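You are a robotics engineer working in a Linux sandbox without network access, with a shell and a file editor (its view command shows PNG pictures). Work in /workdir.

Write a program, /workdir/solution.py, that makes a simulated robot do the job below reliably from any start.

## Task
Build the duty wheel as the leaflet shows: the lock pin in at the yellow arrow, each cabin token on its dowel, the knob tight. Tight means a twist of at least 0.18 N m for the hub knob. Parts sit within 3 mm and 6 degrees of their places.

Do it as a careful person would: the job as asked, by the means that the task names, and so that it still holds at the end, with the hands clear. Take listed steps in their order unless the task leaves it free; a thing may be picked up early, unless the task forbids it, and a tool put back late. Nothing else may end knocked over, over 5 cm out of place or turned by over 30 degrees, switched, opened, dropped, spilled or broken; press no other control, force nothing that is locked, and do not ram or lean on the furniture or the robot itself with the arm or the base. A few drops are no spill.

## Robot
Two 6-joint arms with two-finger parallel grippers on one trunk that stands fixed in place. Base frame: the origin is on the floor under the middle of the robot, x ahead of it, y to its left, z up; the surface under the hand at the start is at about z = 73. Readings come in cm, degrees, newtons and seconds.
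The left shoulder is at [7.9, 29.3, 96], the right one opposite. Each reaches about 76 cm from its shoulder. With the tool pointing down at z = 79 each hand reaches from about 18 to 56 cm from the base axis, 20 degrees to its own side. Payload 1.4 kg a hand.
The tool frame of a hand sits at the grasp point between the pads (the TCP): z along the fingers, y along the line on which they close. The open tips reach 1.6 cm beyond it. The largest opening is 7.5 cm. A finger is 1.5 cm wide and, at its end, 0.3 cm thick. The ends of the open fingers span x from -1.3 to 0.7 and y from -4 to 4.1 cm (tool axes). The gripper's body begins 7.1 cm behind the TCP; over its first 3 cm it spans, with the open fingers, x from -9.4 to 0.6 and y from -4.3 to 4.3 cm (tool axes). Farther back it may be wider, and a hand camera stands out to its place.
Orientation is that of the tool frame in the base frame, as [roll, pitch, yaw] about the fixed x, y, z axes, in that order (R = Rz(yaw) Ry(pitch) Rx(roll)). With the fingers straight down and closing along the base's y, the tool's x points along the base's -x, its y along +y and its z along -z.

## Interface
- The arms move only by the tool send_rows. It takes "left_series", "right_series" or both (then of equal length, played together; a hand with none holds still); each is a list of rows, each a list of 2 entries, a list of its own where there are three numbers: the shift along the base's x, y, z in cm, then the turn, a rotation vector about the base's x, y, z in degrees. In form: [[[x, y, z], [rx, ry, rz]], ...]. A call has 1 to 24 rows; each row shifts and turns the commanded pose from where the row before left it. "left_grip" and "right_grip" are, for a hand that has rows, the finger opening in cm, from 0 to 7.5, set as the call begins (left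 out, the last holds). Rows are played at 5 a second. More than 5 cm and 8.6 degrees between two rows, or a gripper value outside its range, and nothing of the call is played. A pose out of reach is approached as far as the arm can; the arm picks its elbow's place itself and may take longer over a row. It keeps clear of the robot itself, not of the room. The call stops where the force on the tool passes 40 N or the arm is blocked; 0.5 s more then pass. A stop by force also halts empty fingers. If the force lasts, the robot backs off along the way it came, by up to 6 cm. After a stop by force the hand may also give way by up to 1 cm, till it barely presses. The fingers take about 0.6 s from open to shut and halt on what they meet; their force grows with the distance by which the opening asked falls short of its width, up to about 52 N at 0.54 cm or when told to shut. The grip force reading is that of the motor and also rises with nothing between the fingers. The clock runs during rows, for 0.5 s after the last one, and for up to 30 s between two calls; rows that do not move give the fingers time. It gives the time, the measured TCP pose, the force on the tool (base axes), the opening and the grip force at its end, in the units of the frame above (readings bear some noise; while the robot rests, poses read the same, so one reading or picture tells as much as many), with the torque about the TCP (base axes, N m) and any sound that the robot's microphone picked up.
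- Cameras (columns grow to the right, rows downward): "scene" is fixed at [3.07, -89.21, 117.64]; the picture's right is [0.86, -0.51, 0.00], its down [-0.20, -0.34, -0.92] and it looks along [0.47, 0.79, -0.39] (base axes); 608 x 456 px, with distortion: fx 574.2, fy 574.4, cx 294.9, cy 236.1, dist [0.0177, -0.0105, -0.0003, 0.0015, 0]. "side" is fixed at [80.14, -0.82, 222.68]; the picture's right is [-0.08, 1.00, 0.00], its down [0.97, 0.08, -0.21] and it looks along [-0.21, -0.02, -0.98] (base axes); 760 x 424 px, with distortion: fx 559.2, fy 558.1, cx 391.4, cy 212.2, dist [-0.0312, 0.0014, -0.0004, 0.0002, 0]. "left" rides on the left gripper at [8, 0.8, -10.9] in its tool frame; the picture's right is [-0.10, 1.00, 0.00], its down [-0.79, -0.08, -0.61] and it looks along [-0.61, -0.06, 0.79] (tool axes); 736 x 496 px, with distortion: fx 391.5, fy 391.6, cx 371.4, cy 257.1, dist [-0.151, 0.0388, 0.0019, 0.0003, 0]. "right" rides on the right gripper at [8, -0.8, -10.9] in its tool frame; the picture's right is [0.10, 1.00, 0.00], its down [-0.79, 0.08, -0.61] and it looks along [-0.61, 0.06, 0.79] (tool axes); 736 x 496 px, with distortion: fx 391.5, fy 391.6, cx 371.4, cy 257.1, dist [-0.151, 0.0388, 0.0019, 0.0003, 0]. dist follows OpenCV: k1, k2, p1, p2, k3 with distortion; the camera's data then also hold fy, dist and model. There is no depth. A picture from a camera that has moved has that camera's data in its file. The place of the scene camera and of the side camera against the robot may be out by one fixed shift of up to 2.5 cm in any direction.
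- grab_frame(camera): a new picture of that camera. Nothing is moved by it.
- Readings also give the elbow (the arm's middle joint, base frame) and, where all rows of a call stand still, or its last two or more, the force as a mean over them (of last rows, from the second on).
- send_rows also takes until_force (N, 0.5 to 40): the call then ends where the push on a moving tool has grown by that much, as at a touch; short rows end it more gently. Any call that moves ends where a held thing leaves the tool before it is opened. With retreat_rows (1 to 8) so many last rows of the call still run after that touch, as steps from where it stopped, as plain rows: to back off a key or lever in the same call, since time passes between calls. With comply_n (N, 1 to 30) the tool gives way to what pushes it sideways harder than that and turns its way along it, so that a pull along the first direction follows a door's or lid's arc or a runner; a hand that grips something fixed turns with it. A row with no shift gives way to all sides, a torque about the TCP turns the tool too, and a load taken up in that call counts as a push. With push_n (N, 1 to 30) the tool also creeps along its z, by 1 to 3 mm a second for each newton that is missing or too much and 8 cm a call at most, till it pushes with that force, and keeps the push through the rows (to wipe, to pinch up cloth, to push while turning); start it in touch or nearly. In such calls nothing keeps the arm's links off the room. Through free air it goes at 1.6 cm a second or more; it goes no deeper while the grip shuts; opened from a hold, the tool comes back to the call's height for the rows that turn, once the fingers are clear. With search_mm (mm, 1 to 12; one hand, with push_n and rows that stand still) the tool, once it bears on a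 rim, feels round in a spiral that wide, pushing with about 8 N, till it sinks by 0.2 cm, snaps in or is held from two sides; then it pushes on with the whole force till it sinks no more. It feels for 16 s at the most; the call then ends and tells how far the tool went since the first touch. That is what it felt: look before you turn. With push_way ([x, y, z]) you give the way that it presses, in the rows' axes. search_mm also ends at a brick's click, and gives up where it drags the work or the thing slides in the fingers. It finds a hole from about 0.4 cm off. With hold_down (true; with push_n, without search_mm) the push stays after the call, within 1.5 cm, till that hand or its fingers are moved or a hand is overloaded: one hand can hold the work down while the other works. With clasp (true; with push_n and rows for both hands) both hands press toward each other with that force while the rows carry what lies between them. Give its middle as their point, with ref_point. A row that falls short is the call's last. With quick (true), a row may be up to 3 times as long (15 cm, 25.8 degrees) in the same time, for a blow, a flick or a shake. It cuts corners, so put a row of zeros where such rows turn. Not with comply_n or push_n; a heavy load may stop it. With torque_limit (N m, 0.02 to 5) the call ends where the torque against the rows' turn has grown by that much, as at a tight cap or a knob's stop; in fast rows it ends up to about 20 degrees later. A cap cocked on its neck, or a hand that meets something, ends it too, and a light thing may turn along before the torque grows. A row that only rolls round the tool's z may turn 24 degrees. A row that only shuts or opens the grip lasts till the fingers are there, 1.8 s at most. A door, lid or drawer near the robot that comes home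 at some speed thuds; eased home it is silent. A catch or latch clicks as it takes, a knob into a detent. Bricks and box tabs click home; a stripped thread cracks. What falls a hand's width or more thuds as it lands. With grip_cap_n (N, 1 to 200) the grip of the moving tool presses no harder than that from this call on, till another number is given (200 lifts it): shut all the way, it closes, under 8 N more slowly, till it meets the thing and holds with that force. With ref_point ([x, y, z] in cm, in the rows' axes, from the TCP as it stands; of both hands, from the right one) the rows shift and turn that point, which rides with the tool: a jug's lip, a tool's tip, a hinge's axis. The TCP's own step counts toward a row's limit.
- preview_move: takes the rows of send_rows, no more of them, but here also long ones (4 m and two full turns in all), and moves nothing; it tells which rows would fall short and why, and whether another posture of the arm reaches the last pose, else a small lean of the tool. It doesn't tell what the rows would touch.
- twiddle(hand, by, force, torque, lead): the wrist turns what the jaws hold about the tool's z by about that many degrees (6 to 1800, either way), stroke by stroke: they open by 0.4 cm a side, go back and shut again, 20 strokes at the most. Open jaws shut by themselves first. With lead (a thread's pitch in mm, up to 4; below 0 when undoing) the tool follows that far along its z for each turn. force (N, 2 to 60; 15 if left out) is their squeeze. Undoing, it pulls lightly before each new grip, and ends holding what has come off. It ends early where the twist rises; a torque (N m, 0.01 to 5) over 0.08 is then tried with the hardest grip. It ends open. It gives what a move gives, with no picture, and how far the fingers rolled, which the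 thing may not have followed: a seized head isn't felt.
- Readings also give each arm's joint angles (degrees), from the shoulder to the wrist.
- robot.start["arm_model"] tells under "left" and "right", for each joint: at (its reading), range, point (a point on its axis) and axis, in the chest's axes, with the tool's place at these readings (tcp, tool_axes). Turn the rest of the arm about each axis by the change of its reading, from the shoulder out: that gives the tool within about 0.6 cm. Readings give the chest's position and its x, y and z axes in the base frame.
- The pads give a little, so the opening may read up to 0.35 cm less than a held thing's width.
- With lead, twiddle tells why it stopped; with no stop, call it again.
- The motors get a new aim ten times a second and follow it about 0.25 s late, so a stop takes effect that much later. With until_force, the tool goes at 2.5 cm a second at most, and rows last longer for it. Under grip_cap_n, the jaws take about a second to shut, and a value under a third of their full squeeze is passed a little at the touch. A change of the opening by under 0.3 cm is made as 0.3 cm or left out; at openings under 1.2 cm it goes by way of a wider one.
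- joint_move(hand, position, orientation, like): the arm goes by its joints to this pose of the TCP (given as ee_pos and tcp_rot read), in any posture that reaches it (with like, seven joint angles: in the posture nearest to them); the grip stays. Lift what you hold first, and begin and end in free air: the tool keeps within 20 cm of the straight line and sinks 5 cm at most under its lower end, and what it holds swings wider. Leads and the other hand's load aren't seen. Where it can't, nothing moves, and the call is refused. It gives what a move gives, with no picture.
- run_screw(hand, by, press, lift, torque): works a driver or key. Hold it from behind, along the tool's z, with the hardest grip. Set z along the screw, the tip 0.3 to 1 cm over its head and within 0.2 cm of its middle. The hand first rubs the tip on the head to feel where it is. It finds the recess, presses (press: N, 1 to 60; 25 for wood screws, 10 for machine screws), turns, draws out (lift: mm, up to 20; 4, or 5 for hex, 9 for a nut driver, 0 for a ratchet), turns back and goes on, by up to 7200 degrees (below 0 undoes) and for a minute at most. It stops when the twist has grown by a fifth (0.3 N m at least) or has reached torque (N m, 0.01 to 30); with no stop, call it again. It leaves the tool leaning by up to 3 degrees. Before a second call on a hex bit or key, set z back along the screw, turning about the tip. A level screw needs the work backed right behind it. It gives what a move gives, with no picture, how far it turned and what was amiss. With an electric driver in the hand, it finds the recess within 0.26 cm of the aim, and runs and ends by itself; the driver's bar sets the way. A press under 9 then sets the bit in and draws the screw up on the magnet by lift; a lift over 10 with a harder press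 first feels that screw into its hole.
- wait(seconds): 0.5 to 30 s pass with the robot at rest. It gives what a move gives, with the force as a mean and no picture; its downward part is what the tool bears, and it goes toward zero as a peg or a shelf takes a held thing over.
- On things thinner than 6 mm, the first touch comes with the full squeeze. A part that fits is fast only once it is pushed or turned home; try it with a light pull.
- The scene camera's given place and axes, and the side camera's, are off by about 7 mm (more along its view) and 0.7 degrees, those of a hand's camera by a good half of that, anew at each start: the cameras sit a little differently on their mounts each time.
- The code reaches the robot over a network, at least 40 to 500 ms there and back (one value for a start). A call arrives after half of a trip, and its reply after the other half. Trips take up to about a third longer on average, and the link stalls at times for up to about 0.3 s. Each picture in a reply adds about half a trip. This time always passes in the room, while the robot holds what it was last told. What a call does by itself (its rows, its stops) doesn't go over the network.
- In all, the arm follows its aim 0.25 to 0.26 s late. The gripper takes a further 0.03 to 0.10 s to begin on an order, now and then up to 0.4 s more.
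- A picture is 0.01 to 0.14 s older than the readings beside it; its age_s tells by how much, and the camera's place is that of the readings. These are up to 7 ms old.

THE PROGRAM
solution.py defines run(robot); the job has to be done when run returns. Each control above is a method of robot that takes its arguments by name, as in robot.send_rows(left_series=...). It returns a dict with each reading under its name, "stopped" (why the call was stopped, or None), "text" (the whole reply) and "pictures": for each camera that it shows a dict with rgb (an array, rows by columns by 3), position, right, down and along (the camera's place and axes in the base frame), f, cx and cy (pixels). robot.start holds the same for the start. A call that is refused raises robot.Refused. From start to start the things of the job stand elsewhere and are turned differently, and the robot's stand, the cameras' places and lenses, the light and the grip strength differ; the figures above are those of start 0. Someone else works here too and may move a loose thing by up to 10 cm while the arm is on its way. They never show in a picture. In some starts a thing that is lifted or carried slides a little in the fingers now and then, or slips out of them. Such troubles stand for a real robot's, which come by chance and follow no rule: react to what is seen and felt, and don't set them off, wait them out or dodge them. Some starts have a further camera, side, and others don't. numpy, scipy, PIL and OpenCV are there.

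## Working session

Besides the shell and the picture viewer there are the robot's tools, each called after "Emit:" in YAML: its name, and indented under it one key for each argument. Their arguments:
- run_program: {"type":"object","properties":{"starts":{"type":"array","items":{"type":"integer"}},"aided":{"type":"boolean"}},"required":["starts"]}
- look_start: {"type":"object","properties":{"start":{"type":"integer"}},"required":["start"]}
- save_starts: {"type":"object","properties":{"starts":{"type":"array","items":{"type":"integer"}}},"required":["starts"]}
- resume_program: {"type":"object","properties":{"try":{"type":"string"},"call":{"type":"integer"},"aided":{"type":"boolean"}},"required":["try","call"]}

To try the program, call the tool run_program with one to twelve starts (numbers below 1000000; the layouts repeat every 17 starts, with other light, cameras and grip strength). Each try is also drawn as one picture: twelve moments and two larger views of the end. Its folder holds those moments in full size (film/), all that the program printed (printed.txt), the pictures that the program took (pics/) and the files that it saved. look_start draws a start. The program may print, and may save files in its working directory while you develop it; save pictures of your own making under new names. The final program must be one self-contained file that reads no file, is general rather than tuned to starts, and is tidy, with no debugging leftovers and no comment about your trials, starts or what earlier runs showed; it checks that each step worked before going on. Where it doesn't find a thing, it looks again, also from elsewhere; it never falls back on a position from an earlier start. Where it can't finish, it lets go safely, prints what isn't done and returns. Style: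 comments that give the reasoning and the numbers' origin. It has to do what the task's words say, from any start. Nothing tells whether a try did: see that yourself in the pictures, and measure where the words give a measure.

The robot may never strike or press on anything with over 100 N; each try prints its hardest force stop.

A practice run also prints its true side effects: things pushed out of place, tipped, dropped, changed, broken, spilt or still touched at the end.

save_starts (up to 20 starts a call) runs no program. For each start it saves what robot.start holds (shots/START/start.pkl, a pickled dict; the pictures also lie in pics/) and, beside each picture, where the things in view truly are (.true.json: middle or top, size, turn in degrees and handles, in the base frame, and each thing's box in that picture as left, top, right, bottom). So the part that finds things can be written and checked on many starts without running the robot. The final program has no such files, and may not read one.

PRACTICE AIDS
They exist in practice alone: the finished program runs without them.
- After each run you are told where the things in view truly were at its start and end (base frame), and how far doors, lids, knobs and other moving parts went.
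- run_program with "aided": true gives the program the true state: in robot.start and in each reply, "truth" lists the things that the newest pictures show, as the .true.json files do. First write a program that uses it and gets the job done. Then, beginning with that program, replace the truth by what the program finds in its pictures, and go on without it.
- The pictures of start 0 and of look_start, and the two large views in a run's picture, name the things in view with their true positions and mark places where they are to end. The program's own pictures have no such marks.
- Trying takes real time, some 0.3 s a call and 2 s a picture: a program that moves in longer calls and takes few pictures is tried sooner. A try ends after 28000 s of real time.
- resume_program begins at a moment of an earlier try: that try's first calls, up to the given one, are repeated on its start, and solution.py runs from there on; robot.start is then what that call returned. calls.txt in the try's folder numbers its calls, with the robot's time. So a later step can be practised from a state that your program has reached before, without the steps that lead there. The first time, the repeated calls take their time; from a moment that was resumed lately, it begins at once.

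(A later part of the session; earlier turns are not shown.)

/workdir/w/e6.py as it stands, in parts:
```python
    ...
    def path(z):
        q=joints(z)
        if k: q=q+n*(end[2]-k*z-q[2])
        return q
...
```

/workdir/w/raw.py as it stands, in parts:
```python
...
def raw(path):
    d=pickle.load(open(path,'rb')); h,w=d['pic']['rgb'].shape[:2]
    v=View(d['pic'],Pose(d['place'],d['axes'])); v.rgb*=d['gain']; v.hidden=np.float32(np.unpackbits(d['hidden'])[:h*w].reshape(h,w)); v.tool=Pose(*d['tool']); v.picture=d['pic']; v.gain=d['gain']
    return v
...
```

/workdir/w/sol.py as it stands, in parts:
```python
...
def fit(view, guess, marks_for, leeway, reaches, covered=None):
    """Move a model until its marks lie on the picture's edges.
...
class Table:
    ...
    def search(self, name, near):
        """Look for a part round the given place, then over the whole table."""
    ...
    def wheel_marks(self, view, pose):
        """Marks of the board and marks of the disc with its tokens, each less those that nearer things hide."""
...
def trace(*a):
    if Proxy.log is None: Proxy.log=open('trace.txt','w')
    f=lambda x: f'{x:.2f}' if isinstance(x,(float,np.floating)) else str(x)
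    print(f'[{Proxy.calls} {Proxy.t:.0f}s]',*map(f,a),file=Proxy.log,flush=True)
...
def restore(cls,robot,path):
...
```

View /tmp/a94.png

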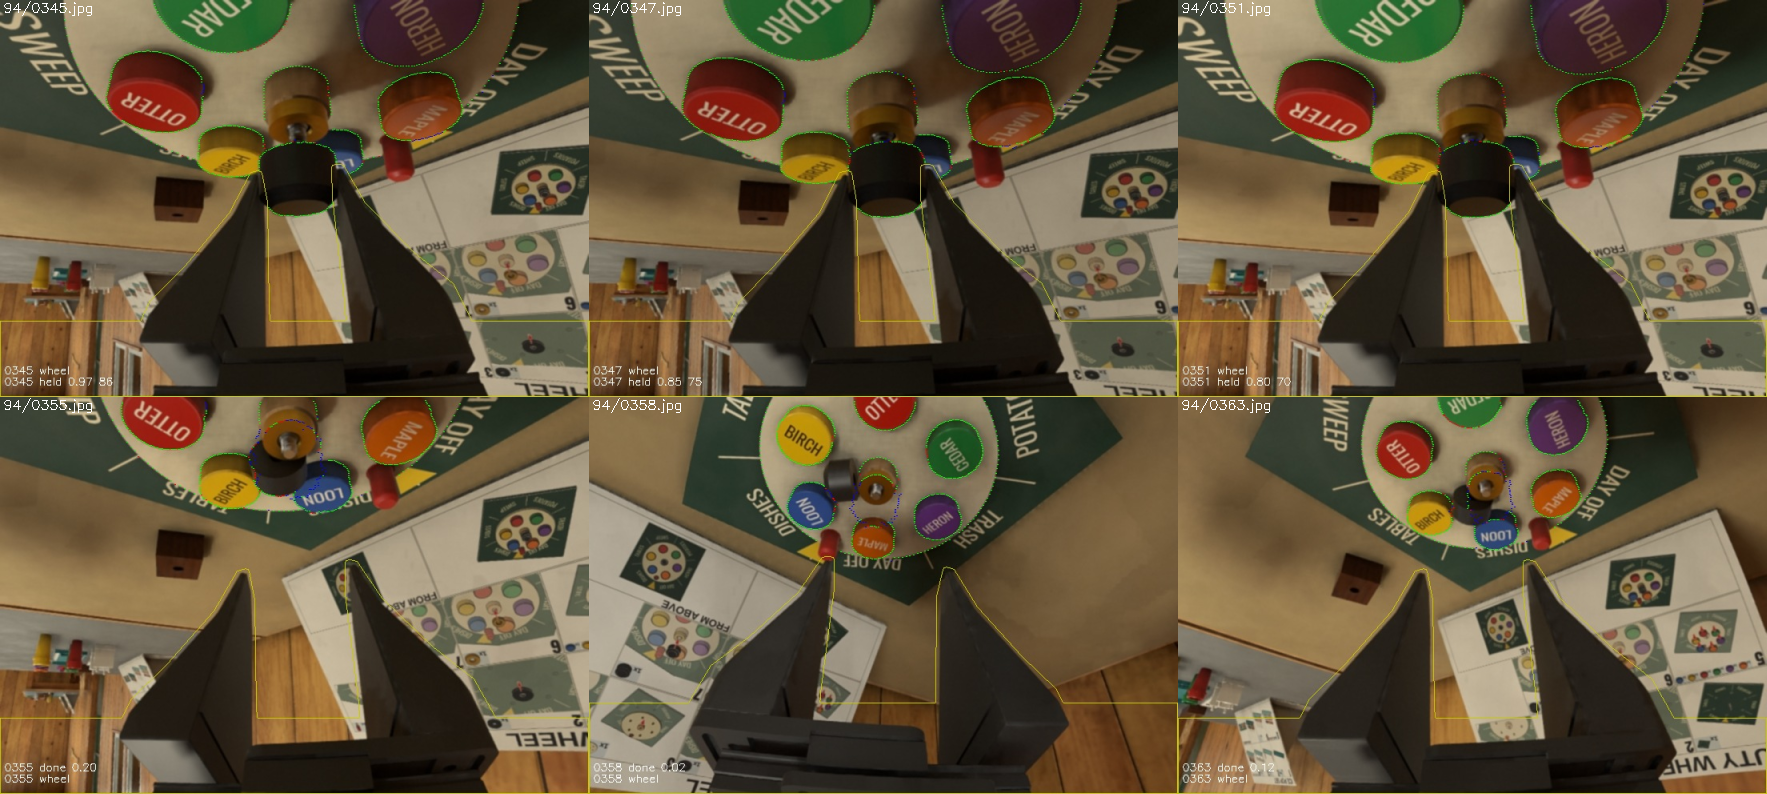

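View /tmp/a92.png

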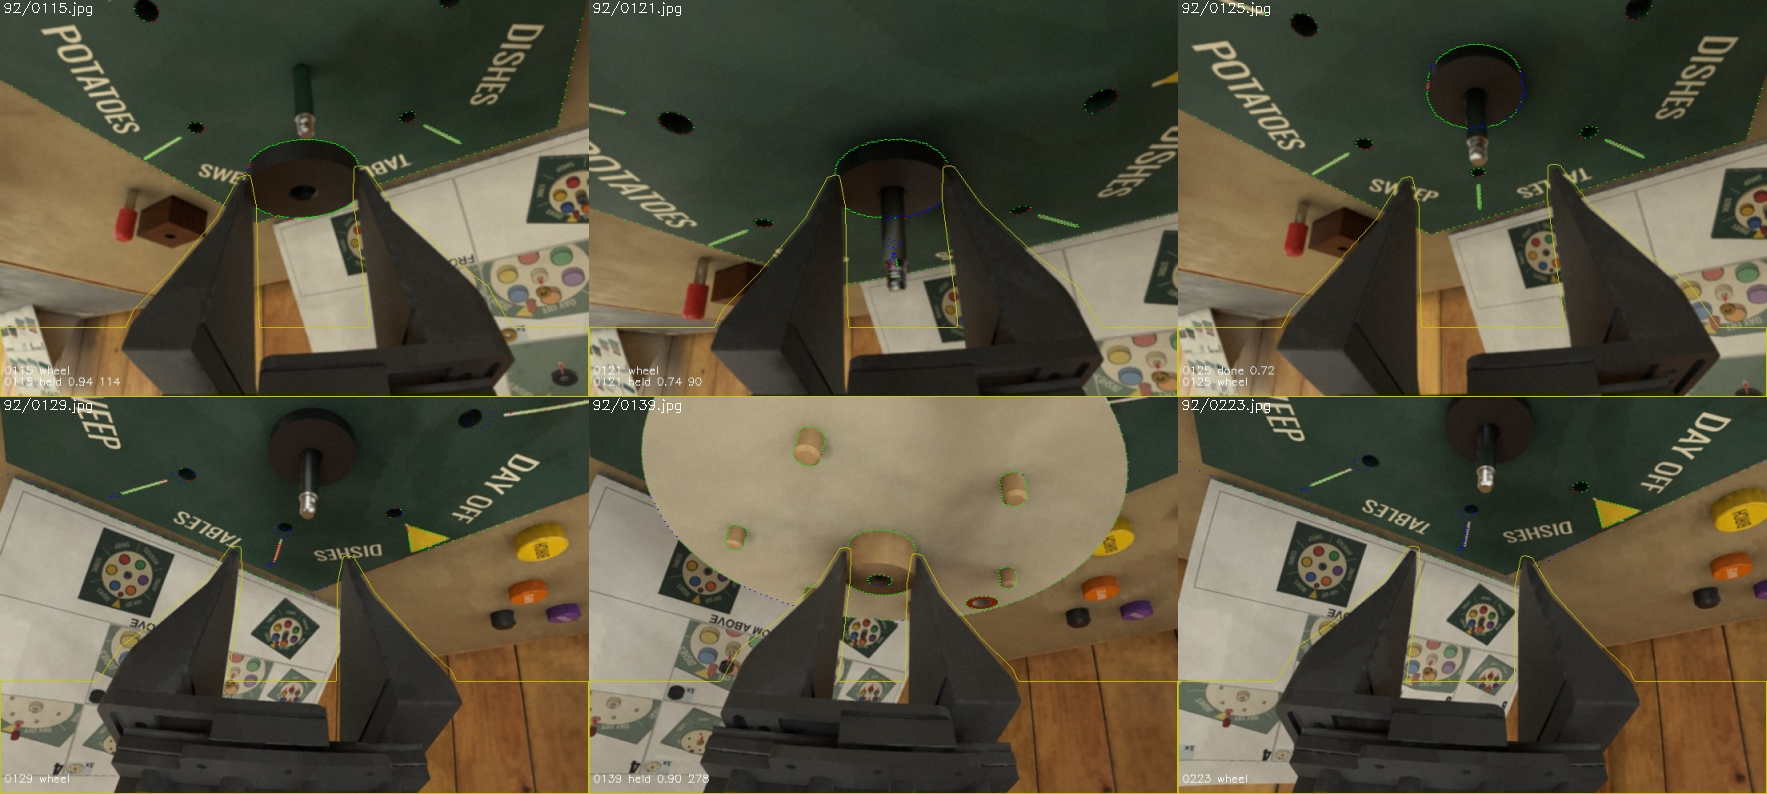

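```bash
cd /workdir && cat > /tmp/t3.py <<'E'
import glob,re
import numpy as np
for f in sorted(glob.glob('runs/0[2-4]*/trace.txt')):
    L=open(f).read().split('\n'); on=False; out=[]
    for i,l in enumerate(L):
        if '===== knob' in l: on=True; head=l.split('=====')[1].split()[1:4]
        if on and ' at ' in l:
            nxt=L[i+1]
            if 'MISSED' in nxt or 'done knob' in nxt:
                prev=[x for x in L[max(i-3,0):i] if ' at ' in x]
                g=lambda s: np.array(re.search(r'at \[(.*?)\]',s).group(1).split(),float)
                a=g(l); p=g(prev[-1]) if prev else a*0
                sh=L[i-1].split()[-2]
                d='MISSED' if 'MISSED' in nxt else 'done '+nxt.split(']')[-1]
                print(f[5:-10].ljust(14),' '.join(head).ljust(14),'pre',p,'at',a,'r %.2f'%np.hypot(*a[:2]),'share',sh,re.search(r'F \[.*?\]',l).group(0),d)
        if 'done knob' in l: on=False
E
python /tmp/t3.py
```

```text
026_start23    0.69 left 20   pre [0.17 0.02 1.62] at [-0.03  0.08  0.9 ] r 0.09 share 0.60 F [0.2, 0.5, 5.3] MISSED
026_start23    0.69 left 20   pre [-0.03  0.02  1.58] at [-0.02  0.1   0.92] r 0.10 share 0.64 F [0.3, -3.1, 6.0] MISSED
026_start23    0.69 left 20   pre [ 0.19 -0.03  1.75] at [0.08 0.15 0.96] r 0.17 share 0.68 F [-1.0, 0.2, 6.5] MISSED
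026_start23    0.69 left 20   pre [-0.05 -0.08  1.46] at [-0.24  0.14  0.99] r 0.28 share 0.60 F [-1.0, -0.2, 7.5] MISSED
026_start23    0.69 left 20   pre [0.11 0.11 1.68] at [-0.06  0.18  1.06] r 0.19 share 0.70 F [0.2, -0.5, 8.3] MISSED
026_start23    0.69 left 20   pre [-0.06 -0.15  1.41] at [-0.18 -0.12  0.94] r 0.22 share 0.63 F [-0.5, 0.8, 6.5] MISSED
026_start23    0.69 left 20   pre [-0.14  0.2   1.76] at [-0.1   0.1   0.96] r 0.14 share 0.72 F [-0.9, -0.6, 7.7] MISSED
026_start23    0.69 left 20   pre [ 0.04 -0.13  1.73] at [-0.05  0.17  0.9 ] r 0.18 share 0.55 F [1.1, 0.0, 6.4] MISSED
026_start23    0.69 left 20   pre [ 0.37 -0.14  1.71] at [0.18 0.13 0.95] r 0.22 share 0.70 F [-1.3, 1.3, 6.1] MISSED
026_start23    0.69 left 20   pre [0.3  0.27 1.68] at [0.15 0.38 0.95] r 0.41 share 0.75 F [0.0, -0.2, 6.3] MISSED
026_start23    0.69 left 20   pre [-0.05  0.39  1.62] at [-0.01  0.4   0.96] r 0.40 share 0.79 F [-0.7, -0.3, 7.5] MISSED
026_start23    0.69 left 20   pre [-0.21  0.27  1.52] at [-0.29  0.45  0.95] r 0.54 share 0.98 F [-0.9, -0.8, 6.3] MISSED
026_start23    0.69 left 20   pre [-0.34  0.19  1.71] at [-0.32  0.28  0.95] r 0.43 share 0.88 F [-1.1, 0.2, 7.1] MISSED
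026_start23    0.69 left 20   pre [-0.17 -0.08  1.62] at [-0.48  0.02  0.95] r 0.48 share 0.74 F [0.1, -0.6, 7.5] MISSED
026_start23    0.69 left 20   pre [-0.31 -0.11  1.38] at [-0.17 -0.45  0.94] r 0.48 share 0.63 F [-0.1, -0.5, 5.2] MISSED
026_start23    0.69 left 20   pre [ 0.11 -0.45  2.  ] at [-0.05 -0.35  0.94] r 0.35 share 0.63 F [-1.1, -0.1, 7.5] MISSED
026_start23    0.69 left 20   pre [ 0.27 -0.21  1.58] at [-0.02  0.08  0.88] r 0.08 share 0.57 F [0.3, 0.2, 5.6] MISSED
026_start23    0.55 left 15   pre [ 0.01 -0.16  1.89] at [-0.01  0.06  0.9 ] r 0.06 share 0.57 F [-2.1, -1.1, 5.1] MISSED
026_start23    0.55 left 15   pre [ 0.   -0.    1.54] at [-0.01  0.09  0.89] r 0.09 share 0.65 F [0.9, -0.4, 7.3] MISSED
026_start23    0.55 left 15   pre [ 0.19 -0.02  1.66] at [-0.    0.09  0.89] r 0.09 share 0.56 F [-0.7, -1.6, 5.8] MISSED
026_start23    0.55 left 15   pre [-0.29  0.04  1.56] at [-0.28  0.1   0.97] r 0.30 share 0.72 F [-1.2, 0.4, 7.3] MISSED
026_start23    0.55 left 15   pre [0.14 0.11 1.67] at [-0.09  0.31  1.14] r 0.32 share 0.60 F [0.2, 0.2, 7.6] MISSED
026_start23    0.55 left 15   pre [ 0.08 -0.15  1.49] at [-0.3  -0.11  0.96] r 0.32 share 0.72 F [-0.2, -0.2, 7.2] MISSED
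026_start23    0.55 left 15   pre [-0.01  0.21  1.73] at [-0.09  0.33  1.  ] r 0.34 share 0.81 F [-0.6, 0.1, 7.0] MISSED
026_start23    0.55 left 15   pre [ 0.15 -0.15  1.64] at [-0.03  0.14  0.89] r 0.14 share 0.59 F [0.7, -0.1, 5.4] MISSED
026_start23    0.55 left 15   pre [ 0.48 -0.14  1.76] at [0.19 0.15 0.97] r 0.24 share 0.69 F [0.3, -0.5, 7.7] MISSED
026_start23    0.55 left 15   pre [0.22 0.37 1.62] at [0.13 0.21 0.97] r 0.25 share 0.73 F [-0.2, -0.5, 7.7] MISSED
026_start23    0.55 left 15   pre [0.04 0.23 1.69] at [-0.02  0.41  0.98] r 0.41 share 0.80 F [-0.7, 0.0, 7.9] MISSED
026_start23    0.55 left 15   pre [-0.15  0.33  1.52] at [-0.23  0.36  0.97] r 0.43 share 1.00 F [-1.5, 0.3, 6.9] MISSED
026_start23    0.55 left 15   pre [-0.33  0.04  1.66] at [-0.39  0.22  0.97] r 0.45 share 0.98 F [-1.1, -0.5, 6.6] MISSED
026_start23    0.55 left 15   pre [-0.32 -0.14  1.68] at [-0.41  0.12  1.  ] r 0.43 share 0.68 F [-1.4, -1.1, 7.5] MISSED
026_start23    0.55 left 15   pre [-0.08 -0.39  1.69] at [-0.36 -0.26  0.95] r 0.44 share 0.73 F [-0.7, -1.5, 8.5] MISSED
026_start23    0.55 left 15   pre [-0.   -0.31  1.68] at [-0.1  -0.29  0.96] r 0.31 share 0.60 F [0.4, -0.5, 8.1] MISSED
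026_start23    0.55 left 15   pre [ 0.27 -0.09  1.55] at [0.02 0.02 0.9 ] r 0.03 share 0.63 F [-0.2, 0.0, 6.1] MISSED
026_start23    0.87 left 25   pre [-0.03 -0.    1.73] at [ 0.08 -0.08  0.77] r 0.11 share 0.64 F [-1.7, 1.3, 5.7] done 
028_start34    1.66 left 47   pre [ 0.36 -0.35  1.56] at [ 0.65 -0.52  0.95] r 0.83 share 0.82 F [-0.1, -0.4, 2.5] MISSED
028_start34    1.66 left 47   pre [-0.01 -0.13  1.79] at [ 0.01 -0.05  0.73] r 0.05 share 0.85 F [-2.5, 0.7, 4.3] done 
028_start34    0.90 right 15  pre [-0.32 -0.19  0.87] at [-0.31 -0.19  0.87] r 0.36 share 0.68 F [0.8, -1.6, 5.5] MISSED
028_start34    0.90 right 15  pre [-0.32 -0.2   0.87] at [-0.3  -0.2   0.86] r 0.36 share 0.68 F [2.4, -1.9, 6.3] MISSED
028_start34    0.90 right 15  pre [-0.32 -0.21  0.89] at [-0.31 -0.21  0.88] r 0.37 share 0.67 F [2.1, 0.1, 8.0] MISSED
028_start34    0.90 right 15  pre [-0.3  -0.19  0.86] at [-0.3  -0.18  0.86] r 0.35 share 0.67 F [1.1, 0.7, 8.3] MISSED
028_start34    0.90 right 15  pre [-0.3  -0.18  0.86] at [-0.3  -0.18  0.86] r 0.35 share 0.69 F [1.3, -1.4, 8.5] MISSED
028_start34    0.90 right 15  pre [-0.31 -0.19  0.87] at [-0.3  -0.18  0.86] r 0.35 share 0.70 F [-0.1, -0.9, 7.6] MISSED
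028_start34    0.90 right 15  pre [-0.29 -0.17  0.86] at [-0.3  -0.18  0.86] r 0.35 share 0.67 F [1.7, -1.2, 9.4] MISSED
028_start34    0.90 right 15  pre [-0.32 -0.18  0.88] at [-0.29 -0.17  0.86] r 0.34 share 0.68 F [2.6, -1.9, 8.4] MISSED
028_start34    0.90 right 15  pre [-0.29 -0.15  0.85] at [-0.22 -0.1   0.79] r 0.24 share 0.80 F [1.1, -4.7, 9.7] MISSED
028_start35    0.88 left 25   pre [ 0.4  -0.16  1.56] at [ 0.5  -0.28  0.94] r 0.57 share 0.67 F [-0.5, 0.4, 6.0] MISSED
028_start35    0.88 left 25   pre [ 0.04 -0.02  1.76] at [-0.   -0.02  0.72] r 0.02 share 0.65 F [0.1, 0.4, 5.6] done 
028_start36    1.20 left 35   pre [ 0.37 -0.38  1.56] at [ 0.16 -0.09  0.68] r 0.18 share 0.62 F [-1.7, 0.2, 6.9] MISSED
028_start36    1.20 left 35   pre [-0.08 -0.05  1.73] at [ 0.53 -0.11  0.93] r 0.54 share 0.65 F [-0.2, 0.0, 5.3] MISSED
028_start36    1.20 left 35   pre [-0.14  0.13  1.37] at [ 0.13 -0.1   0.68] r 0.16 share 0.60 F [-2.1, 0.0, 2.5] done 
028_start36    2.20 right 8   pre [ 0.08 -0.04  0.36] at [ 0.08 -0.03  0.36] r 0.09 share 0.90 F [3.1, 1.1, 6.1] MISSED
028_start36    2.20 right 8   pre [ 0.09 -0.03  0.37] at [ 0.09 -0.03  0.36] r 0.09 share 0.88 F [4.1, 1.8, 5.1] MISSED
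028_start36    2.20 right 8   pre [ 0.08 -0.03  0.37] at [ 0.1  -0.02  0.37] r 0.10 share 0.90 F [5.3, 0.9, 4.6] MISSED
028_start36    2.20 right 8   pre [ 0.06 -0.05  0.38] at [ 0.07 -0.05  0.38] r 0.09 share 0.97 F [2.6, 0.8, 5.7] MISSED
028_start36    2.20 right 8   pre [ 0.06 -0.06  0.39] at [ 0.06 -0.06  0.38] r 0.08 share 0.95 F [1.4, 0.2, 5.8] MISSED
028_start36    2.20 right 8   pre [ 0.07 -0.04  0.39] at [ 0.07 -0.04  0.39] r 0.08 share 0.88 F [1.7, -0.5, -1.5] MISSED
028_start36    2.20 right 8   pre [ 0.06 -0.04  0.41] at [ 0.06 -0.03  0.4 ] r 0.07 share 0.96 F [0.5, 0.8, -9.2] MISSED
028_start36    2.75 right 8   pre [ 0.07 -0.01  0.31] at [ 0.09 -0.    0.31] r 0.09 share 0.89 F [3.6, 1.4, 4.2] MISSED
028_start36    2.75 right 8   pre [ 0.08 -0.01  0.31] at [ 0.09 -0.01  0.3 ] r 0.09 share 0.93 F [4.3, 0.8, 3.1] MISSED
028_start36    2.75 right 8   pre [ 0.07 -0.03  0.31] at [ 0.07 -0.03  0.31] r 0.08 share 0.91 F [3.1, 1.7, 4.0] MISSED
028_start44    1.11 left 30   pre [ 0.41 -0.14  1.59] at [ 0.76 -0.34  0.93] r 0.83 share 0.90 F [0.0, -0.1, 3.0] MISSED
028_start44    1.11 left 30   pre [-0.04 -0.04  1.65] at [ 0.08 -0.13  0.72] r 0.15 share 0.72 F [-2.2, -0.6, 5.6] done 
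028_start46    0.73 left 20   pre [0.36 0.3  1.69] at [0.33 0.4  0.95] r 0.52 share 0.61 F [-0.2, 0.3, 7.5] MISSED
028_start46    0.73 left 20   pre [-0.    0.    1.64] at [ 0.01 -0.05  0.74] r 0.05 share 0.56 F [-0.2, -0.2, 6.3] done 
028_start47    1.14 left 30   pre [ 0.37 -0.25  1.67] at [ 0.61 -0.52  0.97] r 0.80 share 0.76 F [-0.1, 0.1, 5.7] MISSED
028_start47    1.14 left 30   pre [-0.07  0.08  1.56] at [-0.03 -0.05  0.75] r 0.06 share 0.66 F [-1.7, -0.5, 6.8] done 
031_start55    1.38 left 40   pre [ 0.32 -0.33  1.54] at [ 0.62 -0.59  0.93] r 0.86 share 0.85 F [-0.3, 0.1, 2.8] MISSED
031_start55    1.38 left 40   pre [ 0.05 -0.17  1.81] at [ 0.04 -0.14  0.72] r 0.15 share 0.87 F [-1.2, 0.4, 5.4] done  4.84 0.53 0.54
031_start56    1.22 left 35   pre [ 0.54 -0.16  1.57] at [ 0.15 -0.12  0.78] r 0.19 share 0.76 F [-3.4, 1.5, 7.7] MISSED
031_start56    1.22 left 35   pre [-0.15  0.05  1.48] at [ 0.2  -0.09  0.76] r 0.22 share 0.80 F [-1.1, -1.7, 4.3] MISSED
031_start56    1.22 left 35   pre [0.08 0.04 1.85] at [ 0.15 -0.11  0.69] r 0.19 share 0.78 F [-1.1, 0.7, 5.5] MISSED
031_start56    1.22 left 35   pre [-0.02 -0.15  1.63] at [ 0.19 -0.09  0.7 ] r 0.21 share 0.73 F [-0.4, 0.4, 5.7] MISSED
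031_start56    1.22 left 35   pre [0.19 0.24 1.7 ] at [ 0.2  -0.11  0.7 ] r 0.23 share 0.76 F [-1.6, -2.2, 3.8] MISSED
031_start56    1.22 left 35   pre [0.23 0.   1.66] at [ 0.13 -0.07  0.72] r 0.15 share 0.66 F [-0.7, -0.4, 5.1] MISSED
031_start59    0.87 left 25   pre [ 0.48 -0.42  1.93] at [ 0.53 -0.4   0.9 ] r 0.66 share 0.75 F [-0.8, 0.7, 5.3] MISSED
031_start59    0.87 left 25   pre [ 0.12 -0.08  1.83] at [ 0.07 -0.11  0.69] r 0.13 share 0.62 F [-0.8, -1.0, 5.9] done  4.84 0.61 0.63
031_start60    1.08 left 30   pre [ 0.37 -0.28  1.57] at [ 0.21 -0.17  0.66] r 0.27 share 0.48 F [-1.6, 0.0, 7.3] MISSED
031_start60    1.08 left 30   pre [-0.09  0.13  1.43] at [ 0.18 -0.15  1.3 ] r 0.23 share 0.96 F [-0.3, -1.0, 0.7] MISSED
031_start60    1.08 left 30   pre [-0.01 -0.04  1.71] at [ 0.25 -0.19  0.66] r 0.31 share 0.64 F [0.1, -0.4, 3.2] done  4.88 0.61 0.62
031_start66    1.51 left 44   pre [ 0.37 -0.39  1.78] at [ 0.62 -0.67  0.93] r 0.91 share 0.81 F [0.4, -0.4, 2.6] MISSED
031_start66    1.51 left 44   pre [0.08 0.01 1.69] at [ 0.14 -0.15  0.72] r 0.21 share 0.87 F [-1.8, 0.6, 3.8] done  4.88 0.52 0.53
036_start68    2.11 left 44   pre [-0.19 -0.04  1.8 ] at [ 0.18 -0.18  0.7 ] r 0.25 share 0.86 F [-2.6, 1.5, 2.1] done  4.84 0.54 0.63
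036_start69    0.88 left 25   pre [-0.01 -0.12  1.67] at [ 0.07 -0.09  0.71] r 0.11 share 0.57 F [-0.2, -0.5, 3.6] done  4.83 0.67 0.70
036_start70    1.19 left 30   pre [ 0.02 -0.1   1.8 ] at [ 0.08 -0.13  0.7 ] r 0.15 share 0.57 F [-1.0, 0.0, 5.4] done  4.83 0.54 0.55
036_start73    1.24 left 35   pre [-0.02  0.04  1.61] at [ 0.15 -0.07  0.69] r 0.17 share 0.81 F [-1.2, 0.6, 5.4] done  4.87 0.66 0.71
036_start74    0.71 left 20   pre [ 0.03 -0.01  1.65] at [ 0.02 -0.07  0.73] r 0.07 share 0.52 F [-1.2, 0.1, 6.8] done  4.79 0.89 0.90
036_start78    1.22 left 35   pre [0.05 0.17 1.59] at [ 0.15 -0.12  0.68] r 0.19 share 0.83 F [-0.6, -0.2, 4.1] done  4.83 0.69 0.73
036_start79    1.47 left 40   pre [0.09 0.03 1.6 ] at [ 0.08 -0.13  0.7 ] r 0.15 share 0.70 F [-2.1, -1.5, 4.1] done  4.81 0.61 0.67
036_start80    0.72 left 20   pre [-0.04 -0.04  2.  ] at [ 0.03 -0.04  0.73] r 0.05 share 0.55 F [-1.1, 0.0, 4.7] done  4.82 0.81 0.81
036_start81    1.10 left 30   pre [-0.05 -0.02  1.52] at [ 0.53 -0.12  0.91] r 0.54 share 0.80 F [-0.3, 0.1, 4.9] MISSED
036_start81    1.10 left 30   pre [ 0.07 -0.09  1.72] at [ 0.09 -0.02  0.68] r 0.09 share 0.62 F [-2.0, 0.0, 5.6] done  4.84 0.65 0.68
036_start82    1.22 left 35   pre [ 0.04 -0.01  1.67] at [ 0.38 -0.32  0.94] r 0.50 share 0.81 F [-1.0, -0.6, 4.0] MISSED
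036_start82    1.22 left 35   pre [ 0.06 -0.06  1.67] at [ 0.09 -0.1   0.72] r 0.13 share 0.72 F [-1.4, -0.9, 5.7] done  4.85 0.51 0.52
036_start84    1.47 left 40   pre [-0.03 -0.06  1.74] at [-0.03 -0.01  0.8 ] r 0.03 share 1.00 F [-1.1, 1.4, 8.4] done  4.88 0.62 0.64
040_start100   1.64 left 40   pre [ 0.1  -0.08  1.94] at [ 0.13 -0.49  0.96] r 0.51 share 0.89 F [-0.8, -0.3, 2.1] MISSED
040_start100   1.64 left 40   pre [-0.14 -0.15  1.81] at [ 0.4  -0.39  1.  ] r 0.56 share 0.80 F [-1.5, 0.5, 1.9] MISSED
040_start100   1.64 left 40   pre [-0.13 -0.06  1.33] at [ 0.26 -0.41  1.  ] r 0.49 share 0.87 F [-0.1, 0.4, 1.8] MISSED
040_start100   1.64 left 40   pre [0.04 0.02 1.91] at [ 0.44 -0.05  0.99] r 0.44 share 0.80 F [-0.7, 0.2, 2.8] MISSED
040_start100   1.64 left 40   pre [ 0.29 -0.05  1.71] at [-0.05 -0.01  0.75] r 0.05 share 0.79 F [-1.8, 1.4, 6.1] done  4.83 0.51 0.52
040_start71    0.82 left 20   pre [-0.1  -0.11  1.91] at [ 0.06 -0.07  0.73] r 0.09 share 0.64 F [-1.1, -1.1, 6.1] done  4.83 0.74 0.76
040_start74    0.70 left 20   pre [ 0.   -0.01  1.64] at [ 0.12 -0.07  0.72] r 0.14 share 0.51 F [-1.0, -0.1, 5.8] done  4.80 0.88 0.88
040_start85    2.15 left 44   pre [-0.08 -0.17  1.73] at [ 0.04 -0.1   0.72] r 0.11 share 0.80 F [-2.8, 1.9, 5.2] done  4.74 0.44 0.50
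040_start88    0.80 left 20   pre [-0.02 -0.02  1.56] at [ 0.08 -0.11  0.71] r 0.14 share 0.62 F [-0.1, 0.2, 4.9] done  4.87 0.72 0.73
040_start89    1.38 left 40   pre [0.07 0.12 1.52] at [ 0.59 -0.11  0.92] r 0.60 share 0.78 F [1.1, 0.5, 3.5] MISSED
040_start89    1.38 left 40   pre [0.11 0.06 1.69] at [ 0.14 -0.11  0.7 ] r 0.18 share 0.80 F [-1.2, 1.0, 4.8] done  4.84 0.57 0.58
040_start90    1.24 left 35   pre [-0.08 -0.14  1.5 ] at [ 0.55 -0.21  0.94] r 0.59 share 0.65 F [-1.1, 1.0, 4.0] MISSED
040_start90    1.24 left 35   pre [ 0.05 -0.1   1.54] at [ 0.15 -0.08  0.72] r 0.17 share 0.79 F [-1.1, -0.3, 7.3] done  4.90 0.72 0.73
040_start92    0.87 left 25   pre [-0.11 -0.1   1.76] at [ 0.16 -0.06  0.7 ] r 0.17 share 0.64 F [-2.1, -0.5, 5.2] done  4.86 0.75 0.76
040_start93    0.88 left 25   pre [ 0.08 -0.01  1.74] at [ 0.5  -0.26  0.97] r 0.56 share 0.67 F [0.0, -0.1, 6.3] MISSED
040_start93    0.88 left 25   pre [ 0.08 -0.06  1.6 ] at [ 0.09 -0.05  0.73] r 0.10 share 0.61 F [-0.4, -0.3, 5.8] done  4.89 0.55 0.58
040_start94    1.37 left 35   pre [-0.14 -0.1   1.65] at [ 0.27 -0.28  0.96] r 0.39 share 0.85 F [-0.6, -0.4, 4.3] MISSED
040_start94    1.37 left 35   pre [-0.03  0.01  1.72] at [ 0.16 -0.2   0.99] r 0.26 share 0.80 F [-1.3, 0.7, 3.3] done  4.96 0.20 0.28
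040_start96    1.46 left 40   pre [ 0.05 -0.04  1.69] at [0.7  0.03 0.92] r 0.70 share 0.71 F [-1.5, -0.7, 3.5] MISSED
040_start96    1.46 left 40   pre [-0.03 -0.16  1.59] at [0.28 0.01 0.88] r 0.28 share 0.76 F [-0.2, -0.7, 2.8] done  4.88 0.60 0.61
040_start98    1.10 left 30   pre [-0.06 -0.01  1.57] at [ 0.34 -0.43  0.93] r 0.55 share 0.69 F [0.0, -0.6, 4.7] MISSED
040_start98    1.10 left 30   pre [-0.06  0.03  1.53] at [ 0.05 -0.06  0.71] r 0.08 share 0.47 F [-1.4, -0.9, 5.3] done  4.85 0.42 0.44
```

```bash
cd /workdir && cat > /tmp/t4.py <<'E'
import sys,glob,pickle,re; sys.path.insert(0,'/workdir/w')
from raw import *
for st,f in (('put_disc1','0129'),('put_disc2','0223')):
    j=restore(Job,None,f'runs/040_start92/state_{st}.pkl'); v=raw(f'runs/040_start92/dbg/{f}.pkl'); print(j.board.place,j.board.yaw)
    for r in ((14,9,6,4,2.5,2),(9,6,4,2.5,2),(6,4,2.5,2)):
        t=time.time(); p=fit(v,j.board,lambda pose: sum(j.wheel_marks(v,pose),[]),[0.6, 0.6, 0.25, 0.4, 0.4, 1.5],r); print(r,p.place,p.yaw,p.lean,p.share,p.count,time.time()-t)
    p=fit(v,j.board,lambda pose: j.wheel_marks(v,pose)[0][4:],[0.6, 0.6, 0.25, 0.4, 0.4, 1.5],(14,9,6)); 
    p=fit(v,p,lambda pose: sum(j.wheel_marks(v,pose),[]),[0.6, 0.6, 0.25, 0.4, 0.4, 1.5],(4,2.5,2)); print('print first',p.place,p.yaw,p.lean,p.share,p.count)
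E
python /tmp/t4.py; grep -h " at " runs/040_start*/trace.txt runs/036_start*/trace.txt | python -c "
import sys,re,numpy as np
s=[];ln=[]
for l in sys.stdin:
    m=re.search(r'wheel \[.*?\] (\S+) (\S+) (\S+)',l); s.append(float(m.group(2))); ln.append(float(m.group(1)))
s=np.array(s); print(len(s),np.histogram(s,[0,.5,.6,.7,.75,.8,.85,.9,1.01]))"
```

```text
[54.19  4.46 74.4 ] -1.5188053415531382
(14, 9, 6, 4, 2.5, 2) [53.16  4.94 74.83] -4.222194876463526 3.1766728875394232 0.5799086757990868 127 0.0638728141784668
(9, 6, 4, 2.5, 2) [53.16  4.94 74.83] -4.2140954523950915 3.1660535424323215 0.5799086757990868 127 0.0462956428527832
(6, 4, 2.5, 2) [53.89  5.06 74.23] -1.474858509546585 0.2859602323974676 0.9867256637168141 223 0.03497934341430664
print first [53.89  5.06 74.23] -1.474392312625906 0.2867912864006919 0.9867256637168141 223
[54.19  4.46 74.4 ] -1.5188053415531382
(14, 9, 6, 4, 2.5, 2) [53.49  4.46 74.79] -1.9572040202929415 2.2041489260166904 0.5654450261780105 108 0.05471158027648926
(9, 6, 4, 2.5, 2) [53.49  4.46 74.79] -1.958180219717167 2.2023859065796407 0.5654450261780105 108 0.04262065887451172
(6, 4, 2.5, 2) [53.89  5.   74.23] -1.5278865592799387 0.3605468457822805 0.99 198 0.0374603271484375
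print first [53.89  5.   74.23] -1.5167318177493105 0.36676043607235587 0.995 199
1330 (array([  0,  73,  47,  26,  41,  79, 182, 882]), array([0.  , 0.5 , 0.6 , 0.7 , 0.75, 0.8 , 0.85, 0.9 , 1.01]))
```

```bash
cd /workdir && cat > /tmp/t5.py <<'E'
import glob,re,collections
import numpy as np
np.set_printoptions(precision=2,suppress=True,linewidth=200)
S=collections.defaultdict(list)
for f in sorted(glob.glob('runs/03[16]*/trace.txt')+glob.glob('runs/04*/trace.txt')):
    if '040_start92' in f: continue
    L=open(f).read().split('\n'); name=None
    for i,l in enumerate(L):
        if '=====' in l and 'DRAG' not in l: w=l.split('=====')[1].split(); name,side,pitch=w[0],w[2],float(w[3]); seq=[]
        if name and '  at [' in l:
            a=np.array(re.search(r'at \[(.*?)\]',l).group(1).split(),float); wh=np.array(re.search(r'wheel \[(.*?)\]',l).group(1).split(),float)
            b=np.arctan2(wh[1]-(30 if side=='left' else -30),wh[0]-6); R=np.array([[np.cos(b),np.sin(b)],[-np.sin(b),np.cos(b)]]); a[:2]=R@a[:2]
            ent=dict(spacer=5.05,disc=4.15,pin=2.6,collar=1.75,knob=.95).get(name,.88)
            if seq and abs(seq[-1][2]-ent-.7)<.36 and a[2]<ent+.15:
                S['token' if ent==.88 else name].append((('MISSED' in L[i+1]),*seq[-1],*a,pitch,float(l.split()[-1])))
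            seq.append(a)
for k,v in S.items():
    v=np.array(v,float); m=v[:,0]>0
    print(k,len(v),'missed',m.sum(),'in: pre',v[~m,1:3].mean(0),'at',v[~m,4:6].mean(0),v[~m,4:6].std(0))
    if m.any(): print(v[m,1:])
E
python /tmp/t5.py
```

```text
spacer 30 missed 2 in: pre [ 0.02 -0.02] at [0.06 0.03] [0.09 0.07]
[[  0.26   0.02   5.82   0.28   0.11   4.83  47.   114.  ]
 [  0.11  -0.07   6.     0.97  -0.17   5.02  20.    41.  ]]
disc 31 missed 4 in: pre [-0.04 -0.05] at [ 0.03 -0.  ] [0.1  0.05]
[[-0.05 -0.04  4.9  -0.3   0.06  4.07 20.   51.  ]
 [ 0.02 -0.    4.87 -0.26 -0.    4.08 20.   50.  ]
 [ 0.02 -0.04  4.67 -0.36  0.04  4.14 20.   64.  ]
 [-0.06  0.03  4.68 -0.34  0.07  4.11 25.   55.  ]]
pin 27 missed 0 in: pre [ 0.02 -0.04] at [0.13 0.04] [0.08 0.07]
token 192 missed 29 in: pre [-0.   -0.03] at [-0.01  0.01] [0.05 0.03]
[[  0.    -0.2    1.52   0.61  -0.25   0.93  40.    82.  ]
 [ -0.03   0.06   1.68   0.02   0.07   0.73  35.    56.  ]
 [ -0.12  -0.03   1.55   0.06   0.     0.74  35.    55.  ]
 [  0.06   0.     1.58   0.14  -0.1    0.83  35.    54.  ]
 [ -0.15   0.13   1.58   0.02   0.06   0.71  35.    55.  ]
 [  0.3   -0.01   1.71   0.09  -0.05   0.76  35.    54.  ]
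 [ -0.03  -0.04   1.45   0.1    0.09   0.68  50.    63.  ]
 [ -0.08  -0.08   1.6   -0.01   0.03   0.74  25.    61.  ]
 [  0.07  -0.06   1.62  -0.01   0.     0.7   40.   110.  ]
 [  0.18  -0.06   1.73  -0.     0.06   0.74  40.   111.  ]
 [ -0.02   0.03   1.53   0.07   0.     0.7   25.    54.  ]
 [  0.04  -0.09   1.81  -0.31   0.02   0.82   0.    70.  ]
 [ -0.08  -0.08   1.55  -0.38   0.06   0.82   0.    70.  ]
 [  0.16  -0.11   1.79   0.03  -0.02   0.8   40.    48.  ]
 [  0.1   -0.08   1.49  -0.28  -0.05   0.88   8.    97.  ]
 [  0.06  -0.11   1.51  -0.42  -0.01   0.87  20.   144.  ]
 [ -0.06   0.02   1.48  -0.41   0.04   0.87  20.   144.  ]
 [  0.01   0.18   1.63  -0.19   0.32   0.86  20.   143.  ]
 [  0.01   0.06   1.67   0.16   0.04   0.72  35.    63.  ]
 [ -0.08  -0.03   1.65   0.08   0.04   0.72  40.    67.  ]
 [  0.05   0.06   1.7    0.13   0.1    0.77  30.    62.  ]
 [  0.12  -0.25   1.47   0.03  -0.17   0.78  30.    63.  ]
 [ -0.02   0.34   1.76  -0.03   0.24   0.86  30.    63.  ]
 [  0.28   0.02   1.68   0.4    0.29   0.89  30.    62.  ]
 [  0.03   0.07   1.66   0.09   0.06   0.76  35.    58.  ]
 [ -0.06   0.1    1.55   0.11   0.07   0.62  44.    58.  ]
 [ -0.06   0.06   1.92   0.05  -0.08   0.74  40.    62.  ]
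 [  0.04   0.12   1.77   0.07   0.02   0.75  25.    62.  ]
 [  0.16  -0.11   1.7    0.03  -0.     0.7   25.    62.  ]]
collar 29 missed 0 in: pre [-0.   -0.01] at [-0.    0.02] [0.11 0.06]
knob 49 missed 22 in: pre [ 0.04 -0.04] at [ 0.12 -0.02] [0.1  0.05]
[[  0.46  -0.04   1.54   0.86  -0.03   0.93  40.    53.  ]
 [  0.56   0.09   1.57   0.19  -0.04   0.78  35.    96.  ]
 [ -0.16  -0.02   1.48   0.22   0.01   0.76  35.    98.  ]
 [  0.05   0.07   1.85   0.18  -0.03   0.69  35.    98.  ]
 [  0.05  -0.14   1.63   0.21   0.     0.7   35.    99.  ]
 [  0.06   0.3    1.7    0.23  -0.01   0.7   35.   100.  ]
 [  0.21   0.1    1.66   0.15  -0.01   0.72  35.   100.  ]
 [  0.64  -0.06   1.93   0.66  -0.01   0.9   25.    61.  ]
 [  0.46  -0.02   1.57   0.27  -0.02   0.66  30.    64.  ]
 [  0.54  -0.04   1.78   0.91  -0.07   0.93  44.    60.  ]
 [ -0.03  -0.05   1.52   0.49   0.23   0.91  30.    58.  ]
 [  0.04   0.02   1.67   0.5   -0.02   0.94  35.    59.  ]
 [  0.13   0.01   1.94   0.43  -0.27   0.96  40.    48.  ]
 [ -0.    -0.21   1.81   0.56  -0.02   1.    40.    48.  ]
 [ -0.06  -0.13   1.33   0.47  -0.13   1.    40.    48.  ]
 [  0.02   0.04   1.91   0.36   0.26   0.99  40.    50.  ]
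 [ -0.03   0.14   1.52   0.52   0.31   0.92  40.    56.  ]
 [ -0.01  -0.16   1.5    0.59   0.05   0.94  35.    98.  ]
 [  0.07   0.04   1.74   0.56   0.08   0.97  25.    65.  ]
 [ -0.06  -0.16   1.65   0.38  -0.08   0.96  35.    75.  ]
 [  0.06  -0.     1.69   0.56   0.43   0.92  40.    59.  ]
 [ -0.04  -0.04   1.57   0.53  -0.13   0.93  30.    58.  ]]
```

```bash
cd /workdir && cat > /tmp/t6.py <<'E'
import glob,re
n=0
for f in sorted(glob.glob('runs/0*/trace.txt')):
    L=open(f).read().split('\n'); name=None
    if 'find_parts' not in L[0] and 'CHECKPOINT' not in L[0]: continue
    n+=1
    for i,l in enumerate(L):
        if '=====' in l: name=' '.join(l.split('=====')[1].split()[:4])
        if 'TROUBLE' in l and ('left the tool' in l or 'slipped' in l): print(f[5:-10],name,'|',L[i-1][:40],'|',l[:90])
print(n)
E
python /tmp/t6.py; grep -l "left the tool" runs/*/printed.txt | wc -l; ls -d runs/*/ | wc -l
```

```text
036_start74 disc 0.27 right 8 | [86 204s] grip 3.13 40.70 | [88 209s] TROUBLE the right arm was stopped: stopped in row 8 (right hand): the held thing
036_start74 green 1.01 left 20 | [214 477s] grip 4.06 41.20 | [215 480s] TROUBLE the left arm was stopped: stopped in row 8 (left hand): the held thing 
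040_start93 disc 1.18 right 20 | [88 214s] grip 3.13 41.20 | [89 216s] TROUBLE the right arm was stopped: stopped in row 8 (right hand): the held thing
040_start94 knob 1.09 left 30 | [314 721s] grip 3.29 49.90 | [315 723s] TROUBLE the left arm was stopped: stopped in row 8 (left hand): the held thing 
36
3
103
```

```bash
cd /workdir && for d in runs/040_start*; do echo "$d $(grep -h ' screw ' $d/trace.txt | head -1 | cut -d' ' -f3-) strokes $(grep -c stroke $d/trace.txt) settles $(awk '/tighten_knob1/,0' $d/trace.txt | grep -c settle) $(awk '/tighten_knob1/,0' $d/trace.txt | grep settle | head -1 | sed 's/.*settle//' | cut -c1-70)"; done; awk '/tighten_knob1/,0' runs/040_start93/trace.txt | grep -E "miss|stroke|TWIST" | cut -c1-150 | head -50
```

```text
runs/040_start100 screw right 8 -77.43 122.57 strokes 12 settles 1  [-0.15 -0.09 -0.12] [25.83 52.94 63.05 63.55  7.99 86.71] [-0.01 -0.0
runs/040_start71 screw left 25 -100.15 39.85 strokes 16 settles 2  [ 0.14 -0.1   0.07] [-34.07  62.93  43.96  65.76  23.96  72.36] [ 0.0
runs/040_start74 screw right 8 -66.93 133.07 strokes 12 settles 1  [-0.05 -0.04 -0.12] [35.98 47.83 72.38 59.38  7.99 87.07] [-0.01  0. 
runs/040_start85 screw right 35 -37.40 82.60 strokes 19 settles 1  [-0.03  0.    0.19] [16.52 67.96 37.58 58.61 31.62 61.57] [-0.07 -0.6
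runs/040_start88 screw left 25 -100.25 39.75 strokes 16 settles 2  [ 0.01  0.   -0.01] [-33.98  63.19  43.52  65.86  23.94  72.16] [ 0.0
runs/040_start89 screw right 15 -67.57 112.43 strokes 12 settles 1  [ 0.03 -0.03 -0.01] [22.65 60.01 50.25 69.68 15.   89.77] [ 0.03 -0.1
runs/040_start90 screw left 15 -116.55 63.45 strokes 12 settles 1  [-0.01 -0.04 -0.02] [-27.1   58.88  51.59  69.68  15.    90.56] [-0.0
runs/040_start92 screw left 30 -97.77 42.23 strokes 16 settles 1  [ 0.09 -0.05  0.09] [-33.1   65.79  39.84  66.05  28.93  73.19] [ 0.0
runs/040_start93 screw right 20 -47.16 112.84 strokes 14 settles 10  [ 0.03 -0.    0.14] [31.35 61.44 45.56 69.91 19.77 80.95] [ 0.   -0.7
runs/040_start94  strokes 0 settles 0 
runs/040_start96 screw right 40 -35.33 84.67 strokes 18 settles 2  [-0.18 -0.05 -0.14] [17.86 69.24 36.86 55.61 36.22 60.79] [ 0.04 -0.5
runs/040_start98 screw right 20 -51.54 108.46 strokes 14 settles 1  [-0.08  0.11  0.03] [26.35 65.75 38.33 73.05 19.8  81.61] [ 0.06 -0.3
[376 864s]    miss [-0.03 -0.06 -0.01] board [50.37 -1.61 74.4 ] -91.15
[379 875s]    stroke [0. 0. 0.] [ 0.22 -0.6  -0.07] F [-5.2, -5.0, -0.2] T [0.01, -0.05, 0.04] 6.50
[384 885s]    miss [ 0.23 -0.52  0.18] board [50.44 -1.98 74.4 ] -91.55
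[399 937s]    miss [-0.31  0.21  0.03] board [50.42 -1.63 74.4 ] -91.14
[403 949s]    stroke [0. 0. 0.] [-0.17 -0.39 -0.04] F [-3.7, -4.4, 0.5] T [0.03, 0.06, 0.06] 8.00
[408 960s]    miss [ 0.21 -0.44 -0.93] board [50.43 -2.   74.4 ] -91.60
[416 986s]    stroke [ 0.11 -0.49  0.  ] [-0.23 -0.06  0.13] F [-4.2, -3.2, 0.0] T [-0.02, 0.11, 0.06] 5.20
[421 996s]    miss [0.23 0.32 0.51] board [50.42 -1.98 74.4 ] -91.52
[424 1007s]    stroke [ 0.05 -0.23  0.  ] [-0.16 -0.11 -0.48] F [-0.5, -1.2, -0.5] T [0.01, 0.07, 0.07] 21.70
[428 1016s]    miss [0.17 0.13 0.13] board [50.46 -1.98 74.4 ] -91.58
[432 1028s]    stroke [ 0.05 -0.23  0.  ] [-0.12 -0.27 -0.23] F [-4.2, -2.8, -0.6] T [-0.05, 0.09, 0.08] 7.50
[436 1037s]    miss [-0.09  0.1   0.07] board [50.48 -1.95 74.4 ] -91.51
[440 1049s]    stroke [ 0.05 -0.23  0.  ] [-0.17 -0.21 -0.06] F [-2.9, -1.6, 0.1] T [0.0, 0.09, 0.05] 7.00
[444 1058s]    miss [ 0.01 -0.08  0.03] board [50.39 -2.02 74.4 ] -91.57
[447 1069s]    stroke [ 0.05 -0.23  0.  ] [-0.04 -0.32 -0.47] F [-3.0, -2.7, 0.1] T [0.02, 0.03, 0.09] 8.80
[451 1078s]    miss [ 0.1  0.1 -0. ] board [50.37 -1.99 74.4 ] -91.45
[454 1088s]    stroke [ 0.05 -0.23  0.  ] [-0.08 -0.25 -0.24] F [-3.3, -3.6, 0.0] T [0.0, 0.07, 0.05] 7.00
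[458 1097s]    miss [ 0.02 -0.05  0.05] board [50.4  -1.99 74.4 ] -91.45
[462 1109s]    stroke [ 0.05 -0.23  0.  ] [-0.02 -0.34 -0.04] F [-2.8, -2.9, -1.3] T [-0.03, 0.09, 0.08] 7.40
[466 1118s]    miss [-0.12 -0.12 -0.04] board [50.4 -2.  74.4] -91.42
[470 1130s]    stroke [ 0.05 -0.23  0.  ] [-0.02 -0.33 -0.01] F [-1.8, -3.3, 0.6] T [-0.02, 0.12, 0.06] 8.90
[474 1138s]    miss [ 0.06  0.03 -0.  ] board [50.41 -2.02 74.4 ] -91.50
[478 1151s]    stroke [ 0.05 -0.23  0.  ] [-0.02 -0.23 -0.08] F [-2.5, -1.1, 0.0] T [0.02, 0.09, 0.08] 6.00
[482 1159s]    miss [0.01 0.15 0.02] board [50.4 -2.  74.4] -91.45
[486 1171s]    stroke [ 0.05 -0.23  0.  ] [-0.12 -0.17 -0.06] F [-3.5, -2.9, 0.1] T [-0.03, 0.13, 0.08] 7.90
[490 1181s]    TWIST [-0.21, -0.2, 0.09] lag [-0.67 -0.06  0.77] 33.50
[491 1184s]    TWIST [-0.26, -0.08, 0.07] lag [-0.56  0.1   0.76] 33.80
[492 1186s]    TWIST [-0.18, -0.09, 0.07] lag [-0.63  0.32  0.37] 33.90
[496 1193s]    miss [-0.06 -0.12 -0.05] board [50.3  -2.01 74.4 ] -91.43
[499 1204s]    stroke [ 0.05 -0.23  0.  ] [ 0.05 -0.33  0.02] F [-2.8, -2.9, 0.4] T [-0.03, 0.11, 0.03] 10.20
[503 1214s]    TWIST [-0.18, -0.13, 0.03] lag [-0.65  0.02  0.62] 33.40
[504 1216s]    TWIST [-0.1, -0.11, 0.07] lag [-0.66  0.31  0.51] 33.10
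[505 1219s]    TWIST [-0.2, -0.06, 0.07] lag [-0.51  0.59  0.56] 33.50
[509 1226s]    miss [-0.17 -0.02  0.07] board [50.36 -1.93 74.4 ] -91.43
[512 1236s]    stroke [ 0.05 -0.23  0.  ] [ 0.16 -0.49 -0.02] F [-1.8, -2.9, -0.1] T [0.03, 0.01, 0.12] 6.80
[516 1246s]    TWIST [-0.02, 0.01, 0.37] lag [-0.53  0.23  2.04] 33.60
[517 1249s]    TWIST [-0.06, 0.05, 0.44] lag [-0.59  0.21  2.12] 33.20
```

```bash
cd /workdir && cat > /tmp/t7.py <<'E'
import glob,re,collections
import numpy as np
np.set_printoptions(precision=2,suppress=True,linewidth=200)
R=[]
for f in sorted(glob.glob('runs/036*/trace.txt')+glob.glob('runs/04*/trace.txt')):
    L=open(f).read().split('\n'); k=0
    for i,l in enumerate(L):
        if '=====' in l and 'DRAG' not in l: w=l.split('=====')[1].split(); name=w[0]; k=0; n=0
        if '] near ' in l:
            k+=1; m=np.array(re.search(r'miss \[(.*?)\]',l).group(1).split(),float)
            if k>1: R.append((float(l.split()[-1]),*m,0))
        if '  at [' in l and not ('040_start92' in f and name=='disc'):
            a=np.array(re.search(r'at \[(.*?)\]',l).group(1).split(),float); n+=1
            ent=dict(spacer=5.05,disc=4.15,pin=2.6,collar=1.75,knob=.95).get(name,.88)
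            if n>2 and ent+.2<a[2]<ent+1.5: R.append((float(l.split()[-1]),np.hypot(*a[:2]),0,a[2]-ent-.7,1))
R=np.array(R)
for lo,hi in ((20,38),(38,46),(46,50),(50,54),(54,58),(58,65),(65,80),(80,120),(120,170)):
    o=[]
    for kind in (0,1):
        s=R[(R[:,0]>=lo)&(R[:,0]<hi)&(R[:,4]==kind)]; o.append((len(s),np.sqrt((s[:,1:4]**2).mean(0)) if len(s) else None))
    print(lo,hi,o)
E
python /tmp/t7.py
```

```text
20 38 [(2, array([0.18, 0.04, 0.16])), (1, array([0.25, 0.  , 0.2 ]))]
38 46 [(5, array([0.12, 0.07, 0.07])), (14, array([0.33, 0.  , 0.14]))]
46 50 [(9, array([0.23, 0.09, 0.26])), (11, array([0.14, 0.  , 0.24]))]
50 54 [(10, array([0.07, 0.06, 0.14])), (19, array([0.18, 0.  , 0.19]))]
54 58 [(14, array([0.13, 0.09, 0.15])), (50, array([0.16, 0.  , 0.21]))]
58 65 [(50, array([0.18, 0.1 , 0.19])), (98, array([0.16, 0.  , 0.18]))]
65 80 [(55, array([0.11, 0.09, 0.11])), (59, array([0.16, 0.  , 0.15]))]
80 120 [(94, array([0.12, 0.07, 0.1 ])), (36, array([0.14, 0.  , 0.13]))]
120 170 [(85, array([0.1 , 0.08, 0.07])), (9, array([0.15, 0.  , 0.15]))]
```

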